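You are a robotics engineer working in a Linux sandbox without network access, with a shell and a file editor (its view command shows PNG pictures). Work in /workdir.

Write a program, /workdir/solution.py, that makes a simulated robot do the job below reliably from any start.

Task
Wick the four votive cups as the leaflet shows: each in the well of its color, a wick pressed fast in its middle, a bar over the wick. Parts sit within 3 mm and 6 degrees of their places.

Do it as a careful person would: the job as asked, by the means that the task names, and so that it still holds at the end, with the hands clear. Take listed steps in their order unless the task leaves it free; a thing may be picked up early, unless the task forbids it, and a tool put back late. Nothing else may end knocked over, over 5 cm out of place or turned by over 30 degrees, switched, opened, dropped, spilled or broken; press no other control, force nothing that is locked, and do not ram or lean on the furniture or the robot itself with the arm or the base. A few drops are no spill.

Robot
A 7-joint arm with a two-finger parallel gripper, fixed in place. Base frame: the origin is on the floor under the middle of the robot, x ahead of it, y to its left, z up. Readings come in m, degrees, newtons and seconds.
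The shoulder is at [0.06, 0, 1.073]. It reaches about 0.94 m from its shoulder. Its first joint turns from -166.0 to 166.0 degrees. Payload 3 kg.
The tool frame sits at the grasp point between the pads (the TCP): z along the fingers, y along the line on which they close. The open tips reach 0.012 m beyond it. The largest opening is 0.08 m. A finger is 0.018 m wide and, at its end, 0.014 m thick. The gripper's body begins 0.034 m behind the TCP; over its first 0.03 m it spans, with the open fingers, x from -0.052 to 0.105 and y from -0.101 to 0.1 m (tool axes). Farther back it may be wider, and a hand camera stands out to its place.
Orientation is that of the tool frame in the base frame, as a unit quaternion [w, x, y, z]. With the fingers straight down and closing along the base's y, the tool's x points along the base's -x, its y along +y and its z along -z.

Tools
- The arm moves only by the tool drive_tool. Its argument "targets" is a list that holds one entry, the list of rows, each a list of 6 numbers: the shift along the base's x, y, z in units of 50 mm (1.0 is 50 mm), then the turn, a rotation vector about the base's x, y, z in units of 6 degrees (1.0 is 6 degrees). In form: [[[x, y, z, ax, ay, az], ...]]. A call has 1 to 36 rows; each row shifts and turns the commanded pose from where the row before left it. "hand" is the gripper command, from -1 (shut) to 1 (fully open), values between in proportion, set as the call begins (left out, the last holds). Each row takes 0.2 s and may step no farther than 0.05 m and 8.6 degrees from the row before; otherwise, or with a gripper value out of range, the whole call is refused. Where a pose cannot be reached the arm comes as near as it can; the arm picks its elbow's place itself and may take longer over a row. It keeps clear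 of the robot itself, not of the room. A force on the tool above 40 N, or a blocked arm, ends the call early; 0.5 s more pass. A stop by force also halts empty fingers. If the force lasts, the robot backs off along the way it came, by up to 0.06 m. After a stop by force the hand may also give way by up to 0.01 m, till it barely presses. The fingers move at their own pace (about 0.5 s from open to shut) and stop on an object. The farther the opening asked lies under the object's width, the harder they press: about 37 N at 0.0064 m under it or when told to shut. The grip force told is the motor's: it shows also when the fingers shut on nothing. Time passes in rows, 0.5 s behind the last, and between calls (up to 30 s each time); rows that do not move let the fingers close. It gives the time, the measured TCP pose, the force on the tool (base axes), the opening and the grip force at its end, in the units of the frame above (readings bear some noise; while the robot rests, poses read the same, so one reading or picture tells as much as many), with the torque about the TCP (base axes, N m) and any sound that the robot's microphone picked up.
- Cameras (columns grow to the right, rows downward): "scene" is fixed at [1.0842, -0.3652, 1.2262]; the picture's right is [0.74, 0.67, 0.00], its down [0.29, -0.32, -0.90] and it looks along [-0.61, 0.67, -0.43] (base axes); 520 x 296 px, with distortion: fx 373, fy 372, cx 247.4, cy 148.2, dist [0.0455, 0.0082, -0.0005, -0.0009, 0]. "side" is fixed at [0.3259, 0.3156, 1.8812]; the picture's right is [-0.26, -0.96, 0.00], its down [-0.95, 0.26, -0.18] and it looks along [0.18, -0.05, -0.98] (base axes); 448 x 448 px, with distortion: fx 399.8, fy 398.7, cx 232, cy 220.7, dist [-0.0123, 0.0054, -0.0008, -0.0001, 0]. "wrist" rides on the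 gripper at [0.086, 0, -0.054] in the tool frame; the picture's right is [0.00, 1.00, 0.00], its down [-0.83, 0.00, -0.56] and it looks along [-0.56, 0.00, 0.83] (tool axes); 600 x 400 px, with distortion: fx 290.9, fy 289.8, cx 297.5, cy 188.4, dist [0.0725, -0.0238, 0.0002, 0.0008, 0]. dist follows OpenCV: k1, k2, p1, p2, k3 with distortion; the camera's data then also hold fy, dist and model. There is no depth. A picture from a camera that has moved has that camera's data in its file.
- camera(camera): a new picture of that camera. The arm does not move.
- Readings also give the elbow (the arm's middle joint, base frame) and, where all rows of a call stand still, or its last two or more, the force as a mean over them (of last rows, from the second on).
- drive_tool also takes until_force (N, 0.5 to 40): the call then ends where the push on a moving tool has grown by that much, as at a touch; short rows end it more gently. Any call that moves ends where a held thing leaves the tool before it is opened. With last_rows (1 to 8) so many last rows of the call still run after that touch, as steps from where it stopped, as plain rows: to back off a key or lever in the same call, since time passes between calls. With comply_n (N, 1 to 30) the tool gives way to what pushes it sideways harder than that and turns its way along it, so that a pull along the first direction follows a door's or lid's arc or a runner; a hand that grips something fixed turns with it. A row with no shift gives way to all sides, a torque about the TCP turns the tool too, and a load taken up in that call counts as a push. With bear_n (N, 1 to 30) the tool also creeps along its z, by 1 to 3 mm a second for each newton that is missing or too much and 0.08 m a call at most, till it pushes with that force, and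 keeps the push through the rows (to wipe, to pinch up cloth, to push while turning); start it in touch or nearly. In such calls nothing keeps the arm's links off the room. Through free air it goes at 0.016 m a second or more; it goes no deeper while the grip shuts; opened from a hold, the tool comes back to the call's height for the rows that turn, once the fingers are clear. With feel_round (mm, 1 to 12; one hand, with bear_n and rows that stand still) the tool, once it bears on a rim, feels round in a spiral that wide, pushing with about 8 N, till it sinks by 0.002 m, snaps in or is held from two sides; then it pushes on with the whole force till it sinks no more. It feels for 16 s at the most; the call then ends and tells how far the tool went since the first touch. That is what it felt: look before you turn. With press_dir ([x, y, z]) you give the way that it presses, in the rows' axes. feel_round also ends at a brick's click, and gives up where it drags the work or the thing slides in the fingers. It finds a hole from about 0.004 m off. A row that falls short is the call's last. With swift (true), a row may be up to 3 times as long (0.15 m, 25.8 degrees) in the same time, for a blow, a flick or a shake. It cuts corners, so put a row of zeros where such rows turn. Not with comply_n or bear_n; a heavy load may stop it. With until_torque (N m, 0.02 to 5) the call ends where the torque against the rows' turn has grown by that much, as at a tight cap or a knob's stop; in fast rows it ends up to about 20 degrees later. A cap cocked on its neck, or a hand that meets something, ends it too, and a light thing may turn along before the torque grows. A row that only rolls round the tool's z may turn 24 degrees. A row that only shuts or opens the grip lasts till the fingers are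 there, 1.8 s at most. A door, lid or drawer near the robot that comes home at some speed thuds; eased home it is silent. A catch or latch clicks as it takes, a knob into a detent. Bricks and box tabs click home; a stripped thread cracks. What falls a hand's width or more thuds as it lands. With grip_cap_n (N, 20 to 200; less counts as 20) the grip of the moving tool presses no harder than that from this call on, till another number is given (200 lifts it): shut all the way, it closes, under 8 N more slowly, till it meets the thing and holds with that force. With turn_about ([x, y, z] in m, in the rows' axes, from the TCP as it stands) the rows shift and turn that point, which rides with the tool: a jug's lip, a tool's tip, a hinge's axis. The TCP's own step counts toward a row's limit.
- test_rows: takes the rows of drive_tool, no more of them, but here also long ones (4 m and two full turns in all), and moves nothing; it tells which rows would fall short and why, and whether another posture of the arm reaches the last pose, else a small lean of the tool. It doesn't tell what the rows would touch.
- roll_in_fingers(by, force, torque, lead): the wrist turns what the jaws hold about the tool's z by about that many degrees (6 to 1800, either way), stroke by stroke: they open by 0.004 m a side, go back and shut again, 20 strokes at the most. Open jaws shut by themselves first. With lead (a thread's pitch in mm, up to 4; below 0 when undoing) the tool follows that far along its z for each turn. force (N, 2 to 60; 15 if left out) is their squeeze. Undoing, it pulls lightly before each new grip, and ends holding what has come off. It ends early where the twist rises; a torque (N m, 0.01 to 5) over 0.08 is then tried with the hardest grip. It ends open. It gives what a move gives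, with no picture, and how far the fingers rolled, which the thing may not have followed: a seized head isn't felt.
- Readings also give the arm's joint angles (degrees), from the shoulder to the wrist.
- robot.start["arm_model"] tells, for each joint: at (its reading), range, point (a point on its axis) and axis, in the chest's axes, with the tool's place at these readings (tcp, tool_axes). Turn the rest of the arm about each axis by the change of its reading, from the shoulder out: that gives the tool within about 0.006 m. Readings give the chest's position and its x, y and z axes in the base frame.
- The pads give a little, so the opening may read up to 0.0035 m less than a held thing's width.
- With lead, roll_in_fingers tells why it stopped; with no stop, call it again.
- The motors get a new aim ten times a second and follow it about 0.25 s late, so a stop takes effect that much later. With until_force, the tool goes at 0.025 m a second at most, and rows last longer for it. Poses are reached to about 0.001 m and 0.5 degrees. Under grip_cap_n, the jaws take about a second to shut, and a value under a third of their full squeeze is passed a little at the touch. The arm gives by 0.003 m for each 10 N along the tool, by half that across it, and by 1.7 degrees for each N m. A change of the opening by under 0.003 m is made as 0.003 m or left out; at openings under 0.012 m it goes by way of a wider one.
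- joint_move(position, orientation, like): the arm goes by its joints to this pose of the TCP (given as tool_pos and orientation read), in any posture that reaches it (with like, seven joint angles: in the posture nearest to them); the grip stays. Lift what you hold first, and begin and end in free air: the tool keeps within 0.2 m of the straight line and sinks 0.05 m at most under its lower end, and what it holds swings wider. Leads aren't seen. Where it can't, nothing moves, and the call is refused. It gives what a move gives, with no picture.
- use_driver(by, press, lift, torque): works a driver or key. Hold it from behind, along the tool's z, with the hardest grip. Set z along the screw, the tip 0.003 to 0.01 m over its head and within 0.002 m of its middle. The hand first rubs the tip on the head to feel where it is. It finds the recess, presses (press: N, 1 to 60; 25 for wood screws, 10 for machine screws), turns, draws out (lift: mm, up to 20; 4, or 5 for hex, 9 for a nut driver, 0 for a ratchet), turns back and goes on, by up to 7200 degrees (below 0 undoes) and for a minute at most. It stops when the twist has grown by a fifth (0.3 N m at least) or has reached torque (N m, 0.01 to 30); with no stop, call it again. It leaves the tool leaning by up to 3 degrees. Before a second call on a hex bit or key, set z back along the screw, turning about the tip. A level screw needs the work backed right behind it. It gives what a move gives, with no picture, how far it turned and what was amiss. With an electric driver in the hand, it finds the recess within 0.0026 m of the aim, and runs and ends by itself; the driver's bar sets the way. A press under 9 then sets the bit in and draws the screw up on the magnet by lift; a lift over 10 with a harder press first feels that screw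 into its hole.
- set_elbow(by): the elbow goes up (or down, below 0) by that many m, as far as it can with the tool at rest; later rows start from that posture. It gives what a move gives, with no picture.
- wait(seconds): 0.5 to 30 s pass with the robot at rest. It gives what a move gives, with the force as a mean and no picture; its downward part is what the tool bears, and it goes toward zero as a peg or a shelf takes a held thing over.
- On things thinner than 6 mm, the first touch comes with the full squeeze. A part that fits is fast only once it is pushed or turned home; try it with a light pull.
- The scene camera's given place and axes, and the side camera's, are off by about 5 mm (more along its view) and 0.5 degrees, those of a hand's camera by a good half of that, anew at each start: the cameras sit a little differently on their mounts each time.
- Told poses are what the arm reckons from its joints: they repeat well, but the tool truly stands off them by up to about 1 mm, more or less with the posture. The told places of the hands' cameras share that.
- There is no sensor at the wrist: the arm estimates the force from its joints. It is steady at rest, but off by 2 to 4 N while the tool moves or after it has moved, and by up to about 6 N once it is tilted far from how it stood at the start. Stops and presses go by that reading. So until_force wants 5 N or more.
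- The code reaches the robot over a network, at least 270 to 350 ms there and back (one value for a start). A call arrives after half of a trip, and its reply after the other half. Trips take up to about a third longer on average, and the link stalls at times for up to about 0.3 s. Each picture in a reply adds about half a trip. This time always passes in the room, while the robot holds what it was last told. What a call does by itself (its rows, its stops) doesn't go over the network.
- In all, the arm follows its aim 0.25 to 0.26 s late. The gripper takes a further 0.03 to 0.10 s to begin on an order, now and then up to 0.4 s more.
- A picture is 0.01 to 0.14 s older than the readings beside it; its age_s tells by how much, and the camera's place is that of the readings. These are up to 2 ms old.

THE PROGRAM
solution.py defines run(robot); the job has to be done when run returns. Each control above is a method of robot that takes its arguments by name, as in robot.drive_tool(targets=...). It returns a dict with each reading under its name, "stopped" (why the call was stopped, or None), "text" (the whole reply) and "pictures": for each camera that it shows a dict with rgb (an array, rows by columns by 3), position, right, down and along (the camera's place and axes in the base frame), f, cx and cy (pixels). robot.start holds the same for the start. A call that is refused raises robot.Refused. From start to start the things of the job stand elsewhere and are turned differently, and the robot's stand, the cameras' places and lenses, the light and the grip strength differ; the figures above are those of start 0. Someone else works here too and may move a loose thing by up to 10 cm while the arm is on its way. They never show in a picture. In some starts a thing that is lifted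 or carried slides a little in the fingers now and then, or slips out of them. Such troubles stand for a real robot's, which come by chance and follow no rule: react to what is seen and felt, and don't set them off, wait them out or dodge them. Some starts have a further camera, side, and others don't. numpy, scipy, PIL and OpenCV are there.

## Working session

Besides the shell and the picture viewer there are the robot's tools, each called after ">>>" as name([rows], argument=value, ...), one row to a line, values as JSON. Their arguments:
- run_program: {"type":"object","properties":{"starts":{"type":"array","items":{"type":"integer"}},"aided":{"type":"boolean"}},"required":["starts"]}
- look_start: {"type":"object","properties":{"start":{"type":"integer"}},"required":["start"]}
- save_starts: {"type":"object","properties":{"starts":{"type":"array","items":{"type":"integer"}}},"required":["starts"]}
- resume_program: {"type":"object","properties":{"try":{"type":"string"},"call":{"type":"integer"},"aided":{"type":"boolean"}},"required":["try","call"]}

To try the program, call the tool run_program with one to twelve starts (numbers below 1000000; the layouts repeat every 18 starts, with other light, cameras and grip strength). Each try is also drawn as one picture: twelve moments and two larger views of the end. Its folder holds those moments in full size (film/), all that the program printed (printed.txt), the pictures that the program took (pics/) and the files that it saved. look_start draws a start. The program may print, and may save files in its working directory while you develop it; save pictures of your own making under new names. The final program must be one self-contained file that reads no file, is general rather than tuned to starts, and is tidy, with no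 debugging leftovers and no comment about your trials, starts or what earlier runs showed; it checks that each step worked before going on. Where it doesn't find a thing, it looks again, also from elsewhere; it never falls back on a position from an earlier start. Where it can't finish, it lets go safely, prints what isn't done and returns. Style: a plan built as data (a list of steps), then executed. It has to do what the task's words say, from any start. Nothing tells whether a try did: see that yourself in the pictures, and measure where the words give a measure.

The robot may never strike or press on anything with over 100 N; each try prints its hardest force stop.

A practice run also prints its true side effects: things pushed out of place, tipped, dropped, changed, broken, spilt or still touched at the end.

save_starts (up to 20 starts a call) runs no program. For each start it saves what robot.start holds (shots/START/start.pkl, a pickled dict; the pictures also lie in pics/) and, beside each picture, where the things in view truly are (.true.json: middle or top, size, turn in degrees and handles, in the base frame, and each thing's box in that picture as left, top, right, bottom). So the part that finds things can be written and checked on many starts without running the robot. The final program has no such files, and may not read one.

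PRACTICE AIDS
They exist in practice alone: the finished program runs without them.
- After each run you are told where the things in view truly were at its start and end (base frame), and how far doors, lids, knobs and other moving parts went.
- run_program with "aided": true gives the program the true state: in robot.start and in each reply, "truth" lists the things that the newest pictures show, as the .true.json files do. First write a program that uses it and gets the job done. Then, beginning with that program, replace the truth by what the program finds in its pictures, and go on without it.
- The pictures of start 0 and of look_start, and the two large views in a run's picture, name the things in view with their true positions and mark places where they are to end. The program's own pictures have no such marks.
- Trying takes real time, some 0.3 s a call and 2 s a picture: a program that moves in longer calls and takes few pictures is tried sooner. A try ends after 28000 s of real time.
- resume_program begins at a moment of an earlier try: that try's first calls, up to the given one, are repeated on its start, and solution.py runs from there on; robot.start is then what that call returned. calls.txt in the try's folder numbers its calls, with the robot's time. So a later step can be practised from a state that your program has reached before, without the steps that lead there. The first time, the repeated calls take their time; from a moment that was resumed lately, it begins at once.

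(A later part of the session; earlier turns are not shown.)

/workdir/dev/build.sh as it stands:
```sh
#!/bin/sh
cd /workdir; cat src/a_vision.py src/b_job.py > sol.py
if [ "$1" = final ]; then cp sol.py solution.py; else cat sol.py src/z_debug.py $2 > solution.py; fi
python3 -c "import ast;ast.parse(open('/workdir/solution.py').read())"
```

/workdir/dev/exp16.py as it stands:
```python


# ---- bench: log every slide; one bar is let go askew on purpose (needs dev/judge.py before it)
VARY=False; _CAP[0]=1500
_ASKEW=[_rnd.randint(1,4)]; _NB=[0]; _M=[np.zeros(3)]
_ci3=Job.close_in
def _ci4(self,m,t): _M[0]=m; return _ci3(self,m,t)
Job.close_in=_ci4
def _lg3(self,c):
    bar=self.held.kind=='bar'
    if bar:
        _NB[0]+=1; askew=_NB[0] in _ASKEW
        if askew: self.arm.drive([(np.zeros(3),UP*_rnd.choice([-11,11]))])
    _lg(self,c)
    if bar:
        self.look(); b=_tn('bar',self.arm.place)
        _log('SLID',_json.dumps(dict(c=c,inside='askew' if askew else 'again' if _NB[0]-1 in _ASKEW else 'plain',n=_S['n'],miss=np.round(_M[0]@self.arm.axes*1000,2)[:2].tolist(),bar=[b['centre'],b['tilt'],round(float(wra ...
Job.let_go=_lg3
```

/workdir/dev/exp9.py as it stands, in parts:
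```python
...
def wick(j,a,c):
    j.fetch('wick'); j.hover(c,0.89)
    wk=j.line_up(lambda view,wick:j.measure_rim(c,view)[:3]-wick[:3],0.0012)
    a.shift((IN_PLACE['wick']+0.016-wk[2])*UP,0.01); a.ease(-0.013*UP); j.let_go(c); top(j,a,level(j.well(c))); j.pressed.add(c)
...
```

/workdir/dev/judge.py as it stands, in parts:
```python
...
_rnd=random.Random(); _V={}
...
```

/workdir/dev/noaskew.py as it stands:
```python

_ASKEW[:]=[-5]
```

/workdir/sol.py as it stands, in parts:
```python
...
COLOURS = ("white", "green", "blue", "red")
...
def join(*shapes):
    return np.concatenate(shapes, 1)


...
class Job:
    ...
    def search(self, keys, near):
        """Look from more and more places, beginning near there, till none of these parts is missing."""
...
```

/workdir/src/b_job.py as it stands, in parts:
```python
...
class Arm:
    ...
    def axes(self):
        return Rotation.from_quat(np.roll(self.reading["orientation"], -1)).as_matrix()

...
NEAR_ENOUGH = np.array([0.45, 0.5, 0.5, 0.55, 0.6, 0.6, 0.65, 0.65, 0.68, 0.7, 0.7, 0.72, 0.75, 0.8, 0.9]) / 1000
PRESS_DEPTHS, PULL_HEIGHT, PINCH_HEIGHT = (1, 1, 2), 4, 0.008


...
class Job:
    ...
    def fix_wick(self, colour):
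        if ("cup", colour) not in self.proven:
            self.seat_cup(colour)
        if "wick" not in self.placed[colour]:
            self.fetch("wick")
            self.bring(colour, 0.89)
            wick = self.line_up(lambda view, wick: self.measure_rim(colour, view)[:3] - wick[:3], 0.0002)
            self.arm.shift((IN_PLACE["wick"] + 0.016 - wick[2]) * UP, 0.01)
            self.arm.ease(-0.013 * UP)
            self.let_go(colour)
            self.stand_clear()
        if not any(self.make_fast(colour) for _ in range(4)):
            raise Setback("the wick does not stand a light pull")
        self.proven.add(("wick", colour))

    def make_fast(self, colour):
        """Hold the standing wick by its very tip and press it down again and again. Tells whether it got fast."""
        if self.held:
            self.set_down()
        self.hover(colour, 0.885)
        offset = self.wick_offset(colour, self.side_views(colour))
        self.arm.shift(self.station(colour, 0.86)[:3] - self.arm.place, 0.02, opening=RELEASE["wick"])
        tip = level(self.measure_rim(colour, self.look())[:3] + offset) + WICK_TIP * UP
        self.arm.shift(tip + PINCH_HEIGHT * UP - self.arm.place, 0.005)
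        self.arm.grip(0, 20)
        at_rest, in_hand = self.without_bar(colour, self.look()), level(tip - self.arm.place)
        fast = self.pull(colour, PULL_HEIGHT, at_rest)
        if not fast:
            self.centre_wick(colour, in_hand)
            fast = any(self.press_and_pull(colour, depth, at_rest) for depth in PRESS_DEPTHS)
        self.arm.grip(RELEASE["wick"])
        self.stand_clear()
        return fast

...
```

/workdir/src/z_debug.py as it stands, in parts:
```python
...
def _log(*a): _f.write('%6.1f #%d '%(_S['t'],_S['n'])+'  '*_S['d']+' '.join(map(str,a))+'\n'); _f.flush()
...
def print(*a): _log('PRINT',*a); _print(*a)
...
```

```bash
cd /workdir; cat > dev/t62.py <<'E'
import glob,json,sys,collections,numpy as np
for run in ('054','056','059','060'):
  for d in sorted(glob.glob(f'runs/{run}_*')):
    s=int(d.split('start')[1]); P={}
    for l in open(d+'/out.txt'):
        if ' PULL ' in l: r=json.loads(l.split(' PULL ')[1]); P.setdefault(r['c'],[]).append(r)
    print(run,s,s%18,{c[0]:len(v) for c,v in P.items()})
    for c,v in P.items():
        if len(v)>=6 and len(sys.argv)>1:
            for r in v: print('     ',c,r['depth'],r['seen'],r['z'],r['wz'],r['tilt'],r['hand'],r['F'])
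E
python3 dev/t62.py x
```

```text
054 142 16 {'w': 1, 'g': 2, 'b': 1, 'r': 2}
054 143 17 {'w': 2, 'g': 1, 'b': 1, 'r': 1}
054 144 0 {'w': 1, 'g': 1, 'b': 1, 'r': 2}
054 145 1 {'w': 1, 'r': 1}
054 146 2 {'w': 1, 'g': 4, 'b': 1, 'r': 1}
054 147 3 {'w': 1, 'g': 1, 'b': 1, 'r': 1}
054 148 4 {'w': 1, 'g': 1, 'b': 1, 'r': 1}
054 149 5 {'w': 2, 'g': 1, 'b': 1, 'r': 1}
054 150 6 {'w': 1, 'g': 2, 'b': 1, 'r': 1}
054 151 7 {'w': 2, 'b': 4, 'r': 1}
054 152 8 {'w': 1, 'g': 1, 'b': 1, 'r': 7}
      red 1 False 0.752 0.761 1 [0.06, 0.1] [0.2, 0.2, 0.1, 2.0, -2.6]
      red 1 False 0.752 0.762 1 [-0.04, 0.16] [0.1, 0.3, 0.3, 2.2, -3.2]
      red 2 False 0.752 0.762 1 [-0.04, 0.16] [0.4, 0.3, 0.7, 1.6, 2.2, -5.0]
      red 1 False 0.752 0.761 1 [0.06, 0.1] [0.1, -0.2, 0.5, 1.9, -2.7]
      red 1 False 0.752 0.762 1 [-0.04, 0.16] [0.2, 0.1, 0.5, 2.5, -3.4]
      red 2 False 0.752 0.762 1 [-0.04, 0.16] [0.2, 0.1, 0.6, 2.3, 1.8, -5.1]
      red 1 True 0.755 0.761 0 [0.04, -0.16] [0.1, 0.3, 0.1, 2.2, -3.6]
054 153 9 {'w': 1, 'g': 1, 'b': 1, 'r': 2}
056 212 14 {'w': 2, 'b': 7, 'r': 1}
      blue 1 False 0.752 0.761 1 [0.13, 0.34] [0.6, 0.3, 1.2, 2.0, -4.9]
      blue 1 False 0.752 0.762 1 [0.13, 0.34] [1.0, 0.6, 1.0, 2.4, -4.4]
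      blue 2 False 0.752 0.762 1 [0.13, 0.34] [0.6, 0.6, -0.2, 1.9, 2.7, -5.9]
      blue 1 False 0.752 0.761 1 [0.13, 0.34] [0.9, 0.1, 0.8, 2.3, -3.7]
      blue 1 False 0.752 0.761 1 [0.13, 0.34] [0.9, 0.5, 0.4, 2.2, -4.3]
      blue 2 False 0.752 0.761 0 [0.13, 0.34] [1.3, 0.4, 0.9, 2.2, 2.5, -6.4]
      blue 1 True 0.756 0.762 0 [-0.12, -0.22] [-0.1, 0.7, 1.2, 2.8, -5.1]
056 213 15 {'w': 1, 'g': 1, 'b': 2, 'r': 2}
056 214 16 {'w': 1, 'g': 1, 'b': 1, 'r': 2}
056 215 17 {'w': 6, 'g': 1, 'b': 1, 'r': 1}
      white 1 False 0.752 0.762 0 [0.08, 0.08] [0.5, 1.2, 0.7, 2.4, -5.4]
      white 1 False 0.752 0.762 0 [0.08, 0.08] [1.3, 1.3, 0.6, 2.5, -4.1]
      white 2 False 0.752 0.762 0 [0.08, 0.08] [0.1, 0.1, 0.7, 2.3, 2.0, -5.7]
      white 1 False 0.752 0.764 0 [0.08, 0.08] [0.0, 2.2, -0.8]
      white 1 False 0.752 0.764 0 [0.08, 0.08] [0.1, -0.5, -0.5, 1.5, -0.2]
      white 2 True 0.757 0.763 0 [0.08, 0.08] [-0.8, -1.0, 1.4, -0.6, -1.3, 2.5, -2.6]
056 216 0 {'w': 2, 'g': 1, 'b': 1, 'r': 1}
056 217 1 {'w': 1, 'g': 1, 'b': 1, 'r': 1}
056 218 2 {'w': 1, 'g': 1, 'b': 20, 'r': 1}
      blue 1 False 0.752 0.761 0 [-0.01, 0.26] [0.6, 0.1, 0.1, 2.5, -3.1]
      blue 1 False 0.752 0.762 0 [-0.01, 0.26] [0.7, 0.3, -0.2, 2.6, -2.7]
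      blue 2 False 0.752 0.762 0 [-0.01, 0.26] [0.2, 0.0, 0.5, 2.0, 2.0, -5.4]
      blue 1 False 0.752 0.762 0 [-0.01, 0.26] [0.2, 0.3, 0.2, 2.5, -2.8]
      blue 1 False 0.752 0.762 0 [-0.01, 0.26] [0.4, -0.3, 0.1, 2.4, -3.8]
      blue 2 False 0.752 0.762 0 [-0.01, 0.26] [0.5, 0.8, 0.2, 2.3, 2.2, -5.7]
      blue 1 True 0.756 0.762 0 [-0.1, 0.05] [0.6, 0.2, 0.4, 2.0, -5.0]
      blue 1 False 0.752 0.762 0 [0.36, -0.04] [0.4, 0.1, -0.2, 1.4, -3.2]
      blue 1 False 0.752 0.762 0 [0.36, -0.04] [0.0, 0.1, 0.1, 1.9, -2.2]
      blue 2 False 0.752 0.762 0 [0.36, -0.04] [1.0, 0.3, 0.8, 1.8, 1.7, -4.5]
      blue 1 False 0.752 0.762 1 [0.36, -0.04] [0.8, -0.3, 0.3, 1.9, -3.2]
      blue 1 False 0.752 0.762 1 [0.36, -0.04] [0.4, 0.2, 0.4, 1.4, -2.3]
      blue 2 False 0.752 0.762 1 [0.36, -0.04] [0.3, 0.3, 0.1, 1.4, 3.2, -4.8]
      blue 1 False 0.752 0.762 0 [-0.01, 0.26] [0.2, 0.2, -0.1, 1.6, -1.4]
      blue 1 False 0.752 0.762 1 [-0.01, 0.26] [0.4, 0.5, 0.7, 1.3, -2.9]
      blue 2 False 0.752 0.762 1 [-0.01, 0.26] [0.4, 0.7, 0.4, 1.7, 2.7, -5.7]
      blue 1 False 0.752 0.761 1 [-0.01, 0.26] [0.7, 0.1, 0.4, 1.3, 2.6, -5.1]
      blue 1 False 0.752 0.76 1 [-0.01, 0.26] [0.2, 0.6, 1.1, 3.2, -4.6]
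      blue 2 False 0.752 0.762 1 [-0.01, 0.26] [-0.1, 0.7, 1.4, 3.2, -5.1]
      blue 1 True 0.756 0.762 0 [-0.3, -0.11] [0.4, 0.0, 0.6, 2.1, -4.1]
056 219 3 {'w': 2, 'g': 1, 'b': 1, 'r': 1}
056 220 4 {'w': 28, 'g': 1, 'b': 1, 'r': 1}
      white 1 False 0.754 0.76 0 [-0.16, -0.0] [0.6, 0.1, -0.2, 1.2, 3.0, -5.6]
      white 1 True 0.755 0.761 0 [-0.16, -0.0] [1.3, 0.4, 2.4, -3.4]
      white 1 False 0.752 0.762 0 [0.08, 0.41] [-0.3, 0.3, 0.8, 2.2, -3.7]
      white 1 False 0.752 0.762 0 [0.08, 0.41] [0.3, 0.2, 1.3, 2.2, -2.7]
      white 2 False 0.752 0.76 1 [0.08, 0.41] [0.2, -0.5, 0.9, 0.7, 1.3, 0.8, 2.8, -7.1]
      white 1 False 0.752 0.761 1 [0.08, 0.41] [0.1, 0.5, 1.7, -1.4]
      white 1 False 0.752 0.76 1 [0.08, 0.41] [0.4, 0.8, 0.6, 1.0, 1.9, -4.7]
      white 2 False 0.752 0.759 1 [0.08, 0.41] [0.9, 0.1, 1.0, 2.1, 1.0, 2.2, -7.9]
      white 1 False 0.752 0.761 0 [0.0, -0.16] [0.1, -0.6, 0.0, 0.5, 1.7, -1.8]
      white 1 False 0.752 0.76 1 [0.08, -0.08] [-0.2, 0.0, 0.7, 1.1, 2.3, -4.2]
      white 2 False 0.752 0.762 1 [-0.08, -0.08] [-0.5, 1.7, 1.8, -4.2]
      white 1 False 0.752 0.76 1 [0.08, -0.08] [0.7, 0.8, 0.3, 1.2, 1.2, 2.1, -5.6]
      white 1 False 0.752 0.762 1 [0.08, -0.08] [-0.3, 1.6, -1.3]
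      white 2 False 0.752 0.761 1 [0.0, -0.16] [0.3, -0.9, 0.1, 1.2, 1.4, 2.5, -4.2]
      white 1 False 0.752 0.762 1 [-0.08, -0.08] [0.1, 0.8, -0.6, 2.0, -2.7]
      white 1 False 0.752 0.761 1 [-0.08, -0.08] [-0.1, -0.1, 0.7, 1.1, 2.3, -5.6]
      white 2 False 0.752 0.761 1 [-0.08, -0.08] [1.2, 0.0, 1.6, 2.2, -3.2]
      white 1 False 0.752 0.761 1 [-0.08, -0.08] [1.4, 0.6, -1.2, 1.0, 2.7, -4.8]
      white 1 False 0.752 0.762 1 [-0.08, -0.08] [0.4, 0.0, 1.6, -1.9]
      white 2 False 0.752 0.762 1 [-0.08, -0.08] [0.2, 0.1, 0.9, 1.7, 2.3, -4.7]
      white 1 False 0.752 0.762 1 [0.08, 0.41] [0.1, 0.7, 0.7, 1.9, -3.2]
      white 1 False 0.752 0.76 1 [0.08, 0.41] [0.8, -0.4, 0.0, 1.2, 1.0, 1.8, -4.5]
      white 2 False 0.752 0.762 1 [0.08, 0.41] [0.3, 1.5, 1.4, -3.8]
      white 1 False 0.752 0.761 1 [0.08, 0.41] [0.7, -0.8, -0.4, 1.0, 3.2, -3.5]
      white 1 False 0.752 0.759 1 [0.08, 0.41] [0.5, -0.1, 1.0, 1.2, 2.3, -4.9]
      white 2 False 0.752 0.761 1 [0.08, 0.41] [0.9, 2.0, 1.1, 3.2, -8.0]
      white 1 False 0.752 0.762 0 [0.0, -0.16] [0.4, 0.1, 0.2, 2.8, -3.7]
      white 1 True 0.755 0.761 0 [0.0, -0.16] [0.2, 1.2, -0.1, 2.0, -4.0]
056 221 5 {'w': 13, 'g': 1, 'b': 13, 'r': 8}
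      white 1 False 0.752 0.762 1 [-0.16, -0.02] [0.6, 0.4, -0.3, 2.0, -3.7]
      white 1 False 0.752 0.762 1 [-0.16, -0.02] [1.2, 0.9, 0.4, 2.1, -3.8]
      white 2 False 0.752 0.762 1 [-0.16, -0.02] [0.5, -0.3, 0.9, 1.9, 1.8, -4.7]
      white 1 False 0.752 0.761 1 [-0.16, -0.02] [0.4, -0.1, 0.2, 1.9, -3.5]
      white 1 False 0.752 0.761 1 [-0.16, -0.02] [0.9, -0.5, 1.2, 1.7, -3.6]
      white 2 False 0.752 0.762 1 [-0.16, -0.02] [1.4, 0.2, 0.3, 2.1, 2.5, -5.4]
      white 1 False 0.752 0.762 1 [-0.16, -0.02] [0.3, 0.7, 0.1, 2.1, -3.4]
      white 1 False 0.752 0.762 1 [-0.16, -0.02] [1.0, 0.7, 0.5, 2.4, -4.3]
      white 2 False 0.752 0.762 1 [-0.16, -0.02] [0.6, -0.1, 0.7, 2.3, 2.2, -5.8]
      white 1 False 0.752 0.762 1 [-0.16, -0.02] [1.1, 0.4, -0.2, 2.2, -3.5]
      white 1 False 0.752 0.762 1 [-0.16, -0.02] [1.1, 0.8, 0.3, 2.5, -5.4]
      white 2 False 0.752 0.762 1 [-0.16, -0.02] [1.2, 0.8, 0.0, 2.6, 1.9, -6.8]
      white 1 True 0.756 0.762 0 [0.23, 0.11] [0.8, -0.2, -0.1, 2.8, -4.4]
      blue 1 False 0.752 0.761 1 [-0.18, 0.14] [0.4, 0.8, 1.0, 2.1, -4.0]
      blue 1 False 0.752 0.762 1 [-0.18, 0.14] [0.5, 0.2, 0.0, 2.2, -2.2]
      blue 2 False 0.752 0.761 1 [-0.18, 0.14] [0.2, 0.0, 0.4, 2.7, 2.2, -7.0]
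      blue 1 False 0.752 0.761 1 [-0.18, 0.14] [1.8, 0.9, 0.0, 2.9, -3.9]
      blue 1 False 0.752 0.762 1 [-0.18, 0.14] [0.3, 0.1, 0.8, 2.6, -4.0]
      blue 2 False 0.752 0.762 1 [-0.18, 0.14] [1.4, 0.2, -0.1, 2.6, 2.3, -8.4]
      blue 1 False 0.752 0.762 1 [0.16, 0.02] [1.3, 0.2, 1.8, -2.5]
      blue 1 False 0.752 0.761 0 [0.16, 0.02] [0.4, -0.4, -0.2, 1.3, 1.5, -4.1]
      blue 2 False 0.752 0.761 0 [0.16, 0.02] [0.9, 0.5, 1.1, 1.7, 2.2, -6.6]
      blue 1 False 0.752 0.762 0 [0.16, 0.02] [0.9, 0.0, 1.5, -3.4]
      blue 1 False 0.752 0.762 0 [0.16, 0.02] [1.0, 0.1, 0.6, 1.9, -4.1]
      blue 2 False 0.752 0.762 0 [0.16, 0.02] [0.7, 0.8, 0.3, 1.7, 1.5, -4.6]
      blue 1 True 0.755 0.761 0 [0.16, 0.02] [1.2, 1.2, -0.6, 3.2, -4.8]
      red 1 False 0.752 0.762 0 [0.07, 0.09] [0.5, 0.2, 1.4, -3.1]
      red 1 False 0.752 0.762 0 [0.07, 0.09] [0.7, 0.5, 0.1, 1.1, 1.6, -5.3]
      red 2 False 0.752 0.761 0 [0.07, 0.09] [1.7, -0.5, 1.2, 1.8, 2.3, -5.8]
      red 1 False 0.752 0.762 0 [0.07, 0.09] [0.8, 0.1, 1.4, -1.7]
      red 1 False 0.752 0.761 0 [0.07, 0.09] [0.9, 0.3, 0.3, 0.9, 1.7, -4.1]
      red 2 False 0.752 0.761 0 [0.07, 0.09] [0.6, 1.2, 0.7, 2.0, 2.7, -7.4]
      red 1 True 0.756 0.762 0 [-0.09, 0.07] [0.0, 0.7, -0.8, 2.2, -4.5]
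      red 1 True 0.756 0.762 0 [-0.12, -0.34] [0.4, -0.1, 0.5, 2.4, -5.3]
056 222 6 {'w': 1, 'g': 2, 'b': 13, 'r': 2}
      blue 1 False 0.752 0.762 2 [0.44, -0.26] [0.3, 0.3, 0.7, 2.1, -2.9]
      blue 1 False 0.752 0.762 2 [0.44, -0.26] [0.2, 0.2, 1.0, 1.5, -2.6]
      blue 2 False 0.752 0.762 2 [0.44, -0.26] [0.3, 0.0, 1.3, 1.5, 1.6, -5.3]
      blue 1 False 0.752 0.762 2 [0.44, -0.26] [-0.2, -0.2, 0.5, 2.0, -2.1]
      blue 1 False 0.752 0.763 2 [0.44, -0.26] [0.7, -0.1, 1.4, -1.9]
      blue 2 False 0.752 0.762 2 [0.44, -0.26] [0.1, -0.1, 0.0, 0.3, 2.4, 1.7, -5.1]
      blue 1 False 0.752 0.762 1 [-0.34, 0.02] [0.5, -0.2, -0.2, 2.5, -3.4]
      blue 1 False 0.752 0.762 1 [-0.34, 0.02] [0.0, 0.5, 0.1, 2.4, -3.3]
      blue 2 False 0.752 0.762 1 [-0.34, 0.02] [0.8, -0.1, 1.0, 1.7, 2.2, -5.3]
      blue 1 False 0.752 0.761 1 [-0.34, 0.02] [0.6, 0.3, -0.1, 2.4, -3.2]
      blue 1 False 0.752 0.761 1 [-0.34, 0.02] [0.3, -0.2, 0.1, 2.5, -3.5]
      blue 2 False 0.752 0.762 1 [-0.34, 0.02] [-0.1, 0.2, 0.3, 2.3, 2.2, -4.4]
      blue 1 True 0.755 0.761 0 [0.34, -0.02] [0.7, 0.2, 0.3, 2.3, -3.6]
056 223 7 {'w': 3, 'g': 1, 'b': 1, 'r': 1}
059 248 14 {'w': 2, 'g': 1, 'b': 1, 'r': 1}
059 249 15 {'w': 4, 'g': 2, 'b': 1, 'r': 1}
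059 250 16 {'g': 3, 'b': 2, 'r': 1}
059 251 17 {'w': 1, 'g': 2, 'r': 1}
059 252 0 {'w': 1, 'g': 2, 'b': 1, 'r': 2}
059 253 1 {'w': 1, 'g': 4, 'b': 1, 'r': 3}
059 254 2 {'w': 1, 'r': 1, 'b': 4}
059 255 3 {'w': 1, 'g': 2, 'b': 1, 'r': 1}
060 248 14 {'w': 1, 'g': 1, 'b': 1, 'r': 2}
060 251 17 {'w': 1, 'g': 1, 'b': 1, 'r': 1}
060 254 2 {'w': 1, 'g': 1, 'b': 2, 'r': 1}
060 256 4 {'w': 4, 'g': 1, 'b': 2, 'r': 1}
060 257 5 {'w': 1, 'g': 1, 'b': 6, 'r': 2}
      blue 1 False 0.752 0.762 0 [-0.18, 0.14] [1.3, 0.5, 0.3, 2.0, -3.3]
      blue 1 False 0.752 0.762 0 [-0.18, 0.14] [-0.6, -0.7, 0.8, 2.4, -2.0]
      blue 2 False 0.752 0.76 0 [-0.18, 0.14] [0.2, 0.4, -0.7, 2.0, 2.8, -5.9]
      blue 1 False 0.752 0.762 0 [0.11, -0.23] [0.2, 0.1, 1.3, 2.0, -3.6]
      blue 1 False 0.752 0.762 0 [0.11, -0.23] [0.8, 0.6, 1.0, 1.8, -3.9]
      blue 2 True 0.756 0.762 0 [0.11, -0.23] [0.3, 0.0, 0.1, 2.5, 2.6, -6.6]
060 258 6 {'w': 2, 'g': 1, 'b': 1, 'r': 4}
060 259 7 {'w': 10, 'g': 1, 'b': 1, 'r': 1}
      white 1 False 0.752 0.762 0 [0.04, -0.11] [0.6, 0.3, 0.0, 2.1, -3.6]
      white 1 False 0.752 0.761 0 [0.04, -0.11] [0.8, 0.2, 0.2, 2.0, -2.6]
      white 2 False 0.752 0.762 0 [0.04, -0.11] [0.4, 0.2, -0.3, 2.2, 2.6, -5.6]
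      white 1 False 0.752 0.762 1 [-0.07, 0.47] [0.6, 0.6, -0.1, 1.8, -2.8]
      white 1 False 0.752 0.761 1 [-0.07, 0.47] [0.4, 0.5, 0.2, 0.8, 3.5, -5.4]
      white 2 False 0.752 0.762 1 [-0.07, 0.47] [0.9, 0.2, 2.1, 2.4, -5.9]
      white 1 False 0.752 0.761 0 [-0.11, -0.04] [0.8, 0.0, 0.0, 0.7, 3.6, -6.3]
      white 1 False 0.752 0.763 0 [-0.11, -0.04] [1.1, 0.2, 2.4, -3.2]
      white 2 False 0.752 0.762 0 [-0.11, -0.04] [1.1, 0.0, 0.4, 1.6, 3.2, -5.8]
      white 1 True 0.755 0.762 0 [-0.11, -0.04] [0.2, 0.4, 0.0, 3.0, -4.1]
060 260 8 {'w': 1, 'g': 4, 'b': 1, 'r': 1}
060 261 9 {'w': 1, 'g': 1, 'b': 1, 'r': 1}
060 262 10 {'w': 4, 'g': 1, 'b': 4, 'r': 1}
060 263 11 {'w': 4, 'g': 1, 'b': 1, 'r': 2}
060 264 12 {'w': 1, 'g': 1, 'b': 1, 'r': 1}
```

```bash
cd /workdir; cat > dev/t63.py <<'E'
import glob,json,sys,collections,re,numpy as np
R=[]
for run in sys.argv[1:]:
  for d in sorted(glob.glob(f'runs/{run}_*')):
    s=int(d.split('start')[1]); S={}; last=None
    for l in open(d+'/out.txt'):
        m=re.search(r'< wick_offset -> \[(.*)\]',l)
        if m: last=np.array(m.group(1).split(),float)[:2]*1000
        if ' SLID ' in l: r=json.loads(l.split(' SLID ')[1]); r['off']=last; S.setdefault(r['c'],[]).append(r)
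    try: T={t[0]:t for t in map(json.loads,open(d+'/trials.txt'))}
    except Exception: T={}
    for c,t in T.items():
        if t[2] and c in S and S[c][-1]['off'] is not None: r=S[c][-1]; R.append((np.linalg.norm(r['off']),np.linalg.norm(r['miss']),t[1],run,s,c,np.linalg.norm(np.subtract(t[5][3],t[5][1])[:2])*1000))
o=np.array([r[0] for r in R]); m=np.array([r[1] for r in R])
print(len(R),'off pct',np.round(np.percentile(o,[10,25,50,75,90,97,100]),2),'miss',np.round(np.percentile(m,[10,25,50,75,90,97,100]),2))
for r in R:
    if not r[2]: print(r)
print(collections.Counter(round(r[6],1) for r in R))
E
python3 dev/t63.py 054 056 059 060; cat dev/gentle.py | head -40
```

```text
173 off pct [0.22 0.32 0.42 0.64 0.81 1.   1.24] miss [0.2  0.29 0.38 0.5  0.67 0.83 2.9 ]
(np.float64(0.7071067811865476), np.float64(0.48466483264210536), False, '054', 152, 'red', np.float64(1.0000000000000009))
(np.float64(0.9219544457292886), np.float64(0.8602325267042626), False, '059', 254, 'green', np.float64(1.0000000000000009))
(np.float64(0.6708203932499369), np.float64(0.38013155617496425), False, '060', 257, 'blue', np.float64(1.4142135623730963))
Counter({np.float64(0.0): 82, np.float64(1.0): 78, np.float64(1.4): 13})


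# ---- gentle judge: roll the cup both ways with the bar on and see whether the wick moves in the hand
def gentle(j,a,c):
    j.hover(c,0.885); w=level(j.measure_rim(c,j.look())); st=a.stance
    a.shift(w+0.85*UP-a.place,0.02,opening=0.072); a.shift(w+0.805*UP-a.place,0.01); home=a.stance; a.grip(0); a.shift(0.02*UP,0.005); a.rise(0.93)
    up=a.stance; p0=a.picture(); ys=[]; x=a.axes[:,0]; T=[]
    def rod(p):
        q=dict(p0); q['rgb']=p['rgb']; v=View(q,j.mount,a.opening); g=pose_at(up,up[2]-0.805+IN_PLACE['wick'])
        r,ql=fit(lambda pose:[(v,posed(line([0,0,0.058],[0,0,0.068],12),pose),WICK_WIDTH)],g,[0.002,0.002,0,0,0,0],(12,8,4,3,2,1.5))
        rim,q2=_measure('rim',v.unmasked().without(carry(SURFACES['bar'],pose_at(up,up[2]-0.805+IN_PLACE['bar'],up[3]))),pose_at(up,up[2]-0.805+SEATED_RIM),[0.002,0.002,0.001,0,0,0],(0.002,0.002,0))
        return [round(float((r[:3]-g[:3])@tool_axes(up)[:,1]*1000),2),round(ql,2),round(float((rim[:3]-g[:3])@tool_axes(up)[:,1]*1000),2)]
    ys.append(rod(p0))
    for t in (48,-96):
        a.drive([(np.zeros(3),t*x/8)]*8 if t>0 else [(np.zeros(3),t*x/16)]*16,rest=3); ys.append(rod(a.picture())); cu=_tn(c,a.place); wk=_tn('wick',a.place); T.append([cu and cu['tilt'],wk and wk['tilt']])
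    a.drive([(np.zeros(3),6*x)]*8); a.follow([up]); a.follow(sweep(up,raised(home,0.83),0.02)); a.follow([raised(home,0.818)]); a.ease(home[:3]-a.place)
    if a.place[2]>home[2]+0.003: a.feel_in(10,4)
    a.grip(0.072); j.stand_clear(); a.rise(0.885)
    ok=abs(ys[1][0]-ys[2][0])<1.0; _log('GENTLE',_json.dumps(dict(c=c,ok=bool(ok),ys=ys,T=T,n=_S['n']))); return ok
VARY=False
def _run(robot):
    _job(robot); j=_J[0]; out=open('trials.txt','w'); _log('JOB END')
    for c in COLOURS:
        if len(j.placed[c])==3:
            try:
                if not gentle(j,j.arm,c):
                    _log('POST',c); r=any(j.make_fast(c) for _ in range(3)); _log('POSTEND',c,r); gentle(j,j.arm,c)
            except Setback as e: print('judge',e); j.break_off()
    for c in COLOURS:
        if len(j.placed[c])==3:
            try: out.write(_json.dumps(tip(j,j.arm,c))+'\n'); out.flush()
            except Setback as e: print('judge',e); j.break_off()
```

```bash
cd /workdir; cat > dev/t64.py <<'E'
import glob,json,sys,collections,re,numpy as np
R=[]
for run in sys.argv[1:]:
  for d in sorted(glob.glob(f'runs/{run}_*')):
    s=int(d.split('start')[1]); k=0; g=collections.Counter(); off=None; miss=[]
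    for l in open(d+'/out.txt'):
        m=re.search(r'> make_fast (\w+)',l)
        if m: k=0; g[m.group(1)]+=1; miss=[]
        m=re.search(r'miss \[(.*)\]',l)
        if m: miss.append(np.array(m.group(1).split(),float))
        if ' PULL ' in l:
            r=json.loads(l.split(' PULL ')[1]); k+=1; r.update(k=k,g=g[r['c']],s=s,run=run,nm=len(miss),m0=miss[0] if miss else np.zeros(2)); R.append(r)
def tab(name,key,rs):
    D=collections.defaultdict(list)
    for r in rs: D[key(r)].append(r['seen'])
    print(name,' | '.join('%s: %d/%d'%(k,sum(v),len(v)) for k,v in sorted(D.items())))
F=[r for r in R if r['k']==1]; F1=[r for r in F if r['g']==1]
for nm,rs in (('all first',F),('first grip',F1)):
    print(nm)
    tab(' roll',lambda r:round(r['hand'][1]*10)/10,rs)
    tab(' pitch',lambda r:round(r['hand'][0]*10)/10,rs)
    tab(' tilt',lambda r:r['tilt'],rs)
    tab(' nmiss',lambda r:r['nm'],rs)
    tab(' press',lambda r:round(r['F'][-2]*2)/2,rs)
    tab(' total',lambda r:round(sum(r['F'][:-1])),rs)
    tab(' n creep',lambda r:len(r['F']),rs)
    tab(' colour',lambda r:r['c'],rs)
for k in (1,2,3): tab('k%d tilt'%k,lambda r:r['tilt'],[r for r in R if r['k']==k])
E
python3 dev/t64.py 054 056 059 060
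```

```text
all first
 roll -0.4: 1/2 | -0.3: 6/10 | -0.2: 21/28 | -0.1: 26/33 | 0.0: 36/52 | 0.1: 27/39 | 0.2: 24/28 | 0.3: 10/15 | 0.4: 2/4 | 0.5: 0/1
 pitch -0.4: 2/2 | -0.3: 5/7 | -0.2: 18/26 | -0.1: 21/29 | 0.0: 36/50 | 0.1: 31/44 | 0.2: 26/36 | 0.3: 7/8 | 0.4: 6/9 | 0.5: 1/1
 tilt 0: 142/182 | 1: 11/29 | 2: 0/1
 nmiss 1: 23/42 | 2: 53/70 | 3: 28/35 | 4: 17/25 | 5: 10/13 | 6: 11/13 | 7: 6/7 | 8: 3/4 | 9: 1/2 | 11: 1/1
 press 1.5: 37/46 | 2.0: 46/71 | 2.5: 48/62 | 3.0: 18/25 | 3.5: 3/7 | 5.0: 1/1
 total 0: 1/1 | 1: 9/11 | 2: 34/43 | 3: 54/75 | 4: 44/59 | 5: 9/17 | 6: 1/5 | 7: 1/1
 n creep 3: 1/2 | 4: 8/13 | 5: 131/172 | 6: 12/21 | 7: 1/4
 colour blue: 37/54 | green: 40/47 | red: 35/49 | white: 41/62
first grip
 roll -0.4: 1/2 | -0.3: 4/8 | -0.2: 16/19 | -0.1: 20/26 | 0.0: 28/39 | 0.1: 22/34 | 0.2: 22/26 | 0.3: 9/12 | 0.4: 2/2
 pitch -0.4: 2/2 | -0.3: 3/4 | -0.2: 15/22 | -0.1: 15/19 | 0.0: 30/40 | 0.1: 27/37 | 0.2: 21/30 | 0.3: 6/7 | 0.4: 4/6 | 0.5: 1/1
 tilt 0: 114/145 | 1: 10/22 | 2: 0/1
 nmiss 1: 18/30 | 2: 45/59 | 3: 21/26 | 4: 14/20 | 5: 8/11 | 6: 8/10 | 7: 6/7 | 8: 2/3 | 9: 1/1 | 11: 1/1
 press 1.5: 32/38 | 2.0: 32/49 | 2.5: 43/55 | 3.0: 13/19 | 3.5: 3/6 | 5.0: 1/1
 total 1: 9/11 | 2: 28/33 | 3: 42/57 | 4: 37/49 | 5: 6/12 | 6: 1/5 | 7: 1/1
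 n creep 3: 0/1 | 4: 7/11 | 5: 105/135 | 6: 11/18 | 7: 1/3
 colour blue: 30/41 | green: 33/40 | red: 30/44 | white: 31/43
k1 tilt 0: 142/182 | 1: 11/29 | 2: 0/1
k2 tilt 0: 23/40 | 1: 3/18 | 2: 0/1
k3 tilt 0: 1/14 | 1: 0/18 | 2: 0/1
```

```bash
cd /workdir; python3 - <<'E'
p='src/b_job.py'; s=open(p).read()
s=s.replace("""PRESS_DEPTHS, PULL_HEIGHT, PINCH_HEIGHT = (1, 1, 2), 4, 0.008
""","""# Millimetres of press, for each new hold on a wick. A deeper press tends to peel the sticker, so it comes last.
PRESSES = [(1, 1)] * 5 + [(1, 2)]
PULL_HEIGHT, PINCH_HEIGHT = 4, 0.008
""")
s=s.replace("if not any(self.make_fast(colour) for _ in range(4)):","if not any(self.make_fast(colour, depths) for depths in PRESSES):")
s=s.replace("def make_fast(self, colour):","def make_fast(self, colour, depths):")
s=s.replace("for depth in PRESS_DEPTHS)","for depth in depths)")
open(p,'w').write(s)
E
grep -n "PRESS" src/b_job.py; grep -n "make_fast\|wick_offset" src/z_debug.py
cat > dev/exp17.py <<'E'


# ---- bench: deliberate offsets of the wick in its cup, or of the bar at its release (needs judge.py, exp16.py, noaskew.py)
_COND={}; _CUR=[None]
_order=[('wick',0),('wick',1),('bar',0),('bar',1)]; _rnd.shuffle(_order)
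for _c,_o in zip(COLOURS,_order): _COND[_c]=(_o[0],_o[1],_rnd.choice([-1,1])*(0.0012 if _o[0]=='wick' else 0.0011))
_cw=Job.centre_wick
def _cw2(self,c,ih):
    _CUR[0]=('wick',c)
    try: return _cw(self,c,ih)
    finally: _CUR[0]=None
Job.centre_wick=_cw2
_lb=Job.lay_bar
def _lb2(self,c): _V['c']=c; return _lb(self,c)
Job.lay_bar=_lb2
_ci5=Job.close_in
def _ci6(self,m,t):
    cur=_CUR[0] or (('bar',_V['c']) if self.held and self.held.kind=='bar' else None); b=np.zeros(3)
    if cur and _COND[cur[1]][0]==cur[0]: b=self.arm.axes[:,_COND[cur[1]][1]]*_COND[cur[1]][2]
    r=_ci5(self,m+b,t); _M[0]=m
    if cur: _log('AIM',_json.dumps(dict(what=cur[0],c=cur[1],cond=_COND[cur[1]],m=np.round(m@self.arm.axes*1000,2)[:2].tolist(),x=np.round(self.arm.axes[:2,0],3).tolist())))
    return r
Job.close_in=_ci6
E
sh dev/build.sh x "dev/judge.py dev/exp16.py dev/noaskew.py dev/exp17.py"; sed -n 1,89p src/z_debug.py
```

```text
358:PRESSES = [(1, 1)] * 5 + [(1, 2)]
955:        if not any(self.make_fast(colour, depths) for depths in PRESSES):
28:for _n in('survey','seat_cup','fix_wick','lay_bar','search','find_plate_again','set_down','approach','check_seat','make_fast','line_up','wick_offset'): _wrap(Job,_n,True)


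# ---- dev logging
import functools as _ft, json as _json, time as _time, traceback as _tb
np.set_printoptions(precision=4,suppress=True,linewidth=200)
_f=open('out.txt','w'); _S={'t':0,'n':0,'truth':None,'d':0}; _L=[]; _A=[]
def _log(*a): _f.write('%6.1f #%d '%(_S['t'],_S['n'])+'  '*_S['d']+' '.join(map(str,a))+'\n'); _f.flush()
_print=print
def print(*a): _log('PRINT',*a); _print(*a)
def _s(x):
    if isinstance(x,Part): return f'<{x.kind} {x.colour or ""} {np.round(x.pose[:4],4)} l{x.pose[4]:.0f} p{x.pose[5]:.0f} s{x.score:.2f} m{x.misses}{"?"*x.doubtful}>'
    if isinstance(x,Grip): return f'<g {x.turned}{x.skew:+} t{x.tilt}{x.tipping:+} h{x.hold} w{x.width}>'
    if isinstance(x,np.ndarray): return str(np.round(x,4)) if x.size<10 else 'arr'
    if isinstance(x,(tuple,list)): return '('+','.join(map(_s,x))+')' if len(x)<8 else 'list'
    if isinstance(x,(float,np.floating)): return '%.4f'%x
    return str(x) if isinstance(x,(str,int,bool,np.bool_,type(None))) else ''
def _wrap(cls,name,enter=False):
    f=getattr(cls,name)
    @_ft.wraps(f)
    def g(self,*a,**k):
        if enter: _log('>',name,*map(_s,a))
        _S['d']+=enter
        try: r=f(self,*a,**k)
        finally: _S['d']-=enter
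        if not enter or r is not None: _log('<' if enter else '=',name,*(() if enter else map(_s,a)),'->',_s(r))
        return r
    setattr(cls,name,g)
for _n in('survey','seat_cup','fix_wick','lay_bar','search','find_plate_again','set_down','approach','check_seat','make_fast','line_up','wick_offset'): _wrap(Job,_n,True)
for _n in('pick_up','free_spot'): _wrap(Job,_n)
_wrap(Arm,'regroup'); _wrap(Arm,'feel_in')
for _st in PLAN: _st.action=getattr(Job,_st.action.__name__)
def _near(kind,p):
    ts=[t for t in _S['truth'] or [] if kind.split()[-1].replace('rim','cup') in t['name']]
    if not ts: return ''
    t=min(ts,key=lambda t:apart(t['centre'],p)); z=t['foot_top_z'][kind!='wick']
    return 'err %s tilt %s'%(np.round((p[:3]-[*t['centre'][:2],z])*1000,1),t['tilt'])
_measure=measure
def measure(kind,view,guess,spread,*a):
    p,q=_measure(kind,view,guess,spread,*a); guess=np.atleast_2d(guess)[0]; view=np.atleast_1d(view)[0]
    if not _S.get('quiet'): _log('m',kind,'q%.2f'%q,'d',np.round((p-guess)*[1e3,1e3,1e3,1,1,1],1),'tool',np.round((p[:3]-view.tool)@view.tool_axes*1000,1) if apart(p,view.tool)<0.05 else '',_near(kind,p))
    return p,q
_cal=calibrate
def calibrate(v,p):
    r=_cal(v,p); _log('calibrate',len(v),_s(r)); _json.dump(r[0].tolist(),open('mount.json','w')); return r
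_ts=Job.take_stock
def _take(self,view):
    b=set(map(id,self.loose)); old=list(self.loose); _ts(self,view)
    new=[p for p in self.loose if id(p) not in b]; gone=[p for p in old if p not in self.loose]
    if new or gone: _log('stock +',*map(_s,new),'-',*map(_s,gone))
Job.take_stock=_take
_ex=Job.examine; _rec=recognise
def recognise(kind,views,*a):
    _S['quiet']=1; t=_time.process_time(); p,q=_rec(kind,views,*a); _S['quiet']=0; m=Part(kind,p).middle
    ts=[t for t in _S['truth'] or [] if kind in t['name']]; tr=min(ts,key=lambda t:apart(t['centre'],m)) if ts else None
    _log('recognise',_s(Part(kind,p,q)),'mid',_s(m),'truth',tr and (tr['centre'],tr['tilt']),'cpu %.1f'%(_time.process_time()-t)); return p,q
def _examine(self,part):
    _log('examine',_s(part)); _ex(self,part)
Job.examine=_examine
_bo=Job.break_off
def _bo2(self):
    import sys
    if not isinstance(sys.exc_info()[1],Setback): _log('FAULT',_tb.format_exc()); _print('FAULT')
    _bo(self)
Job.break_off=_bo2
class _Late(BaseException): pass
_CAP=[1700]
class _R:
    def __init__(s,r): s.r=r; s.start=r.start; s.Refused=r.Refused; s.last=r.start
    def __getattr__(s,n):
        def f(**k):
            if _S['t']>_CAP[0]: raise _Late()
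            l=getattr(s.r,n)(**k); _S['n']+=1; _S['t']=l.get('time_s',_S['t'])
            if 'truth' in l and n=='camera': _S['truth']=l['truth']
            if n=='camera': _L.append(dict(tag='x',n=_S['n'],truth=l.get('truth'),**{q:s.last[q] for q in('time_s','tool_pos','orientation','opening','joint angles')})); _json.dump(_L,open('log.json','w'))
            elif 'tool_pos' in l: s.last=l
            if n=='drive_tool':
                _S['aim']=_S.get('aim',np.array(s.start['tool_pos']))+0.05*np.sum(k['targets'][0],0)[:3]; e=np.array(l['tool_pos'])-_S['aim']
                _A.append([_S['n'],*np.round(e*1000,1),*np.round(50*np.sum(k['targets'][0],0)[:3],1),len(k['targets'][0]),int(bool(l['stopped']) or 'short' in l['text']),l['force'][2]])
            if l.get('stopped') or n=='joint_move' or 'short' in l.get('text',''): _S['aim']=np.array(l['tool_pos'])
            odd=[x for x in l.get('text','').split('\n') if any(w in x for w in('heard','short','left','leav'))]
            if l.get('stopped') or odd: _log('STOP',l.get('stopped'),odd,l.get('tool_pos'),l.get('force'),l.get('opening'),l.get('joint angles'))
            return l
        return f
_run=run
def run(robot):
    try: _run(_R(robot))
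    except _Late: print('TIME CAP')
    except Exception: _log(_tb.format_exc()); _print(_tb.format_exc()[-600:])
    _log('end'); _json.dump(np.array(_A).tolist(),open('aim.json','w'))
```

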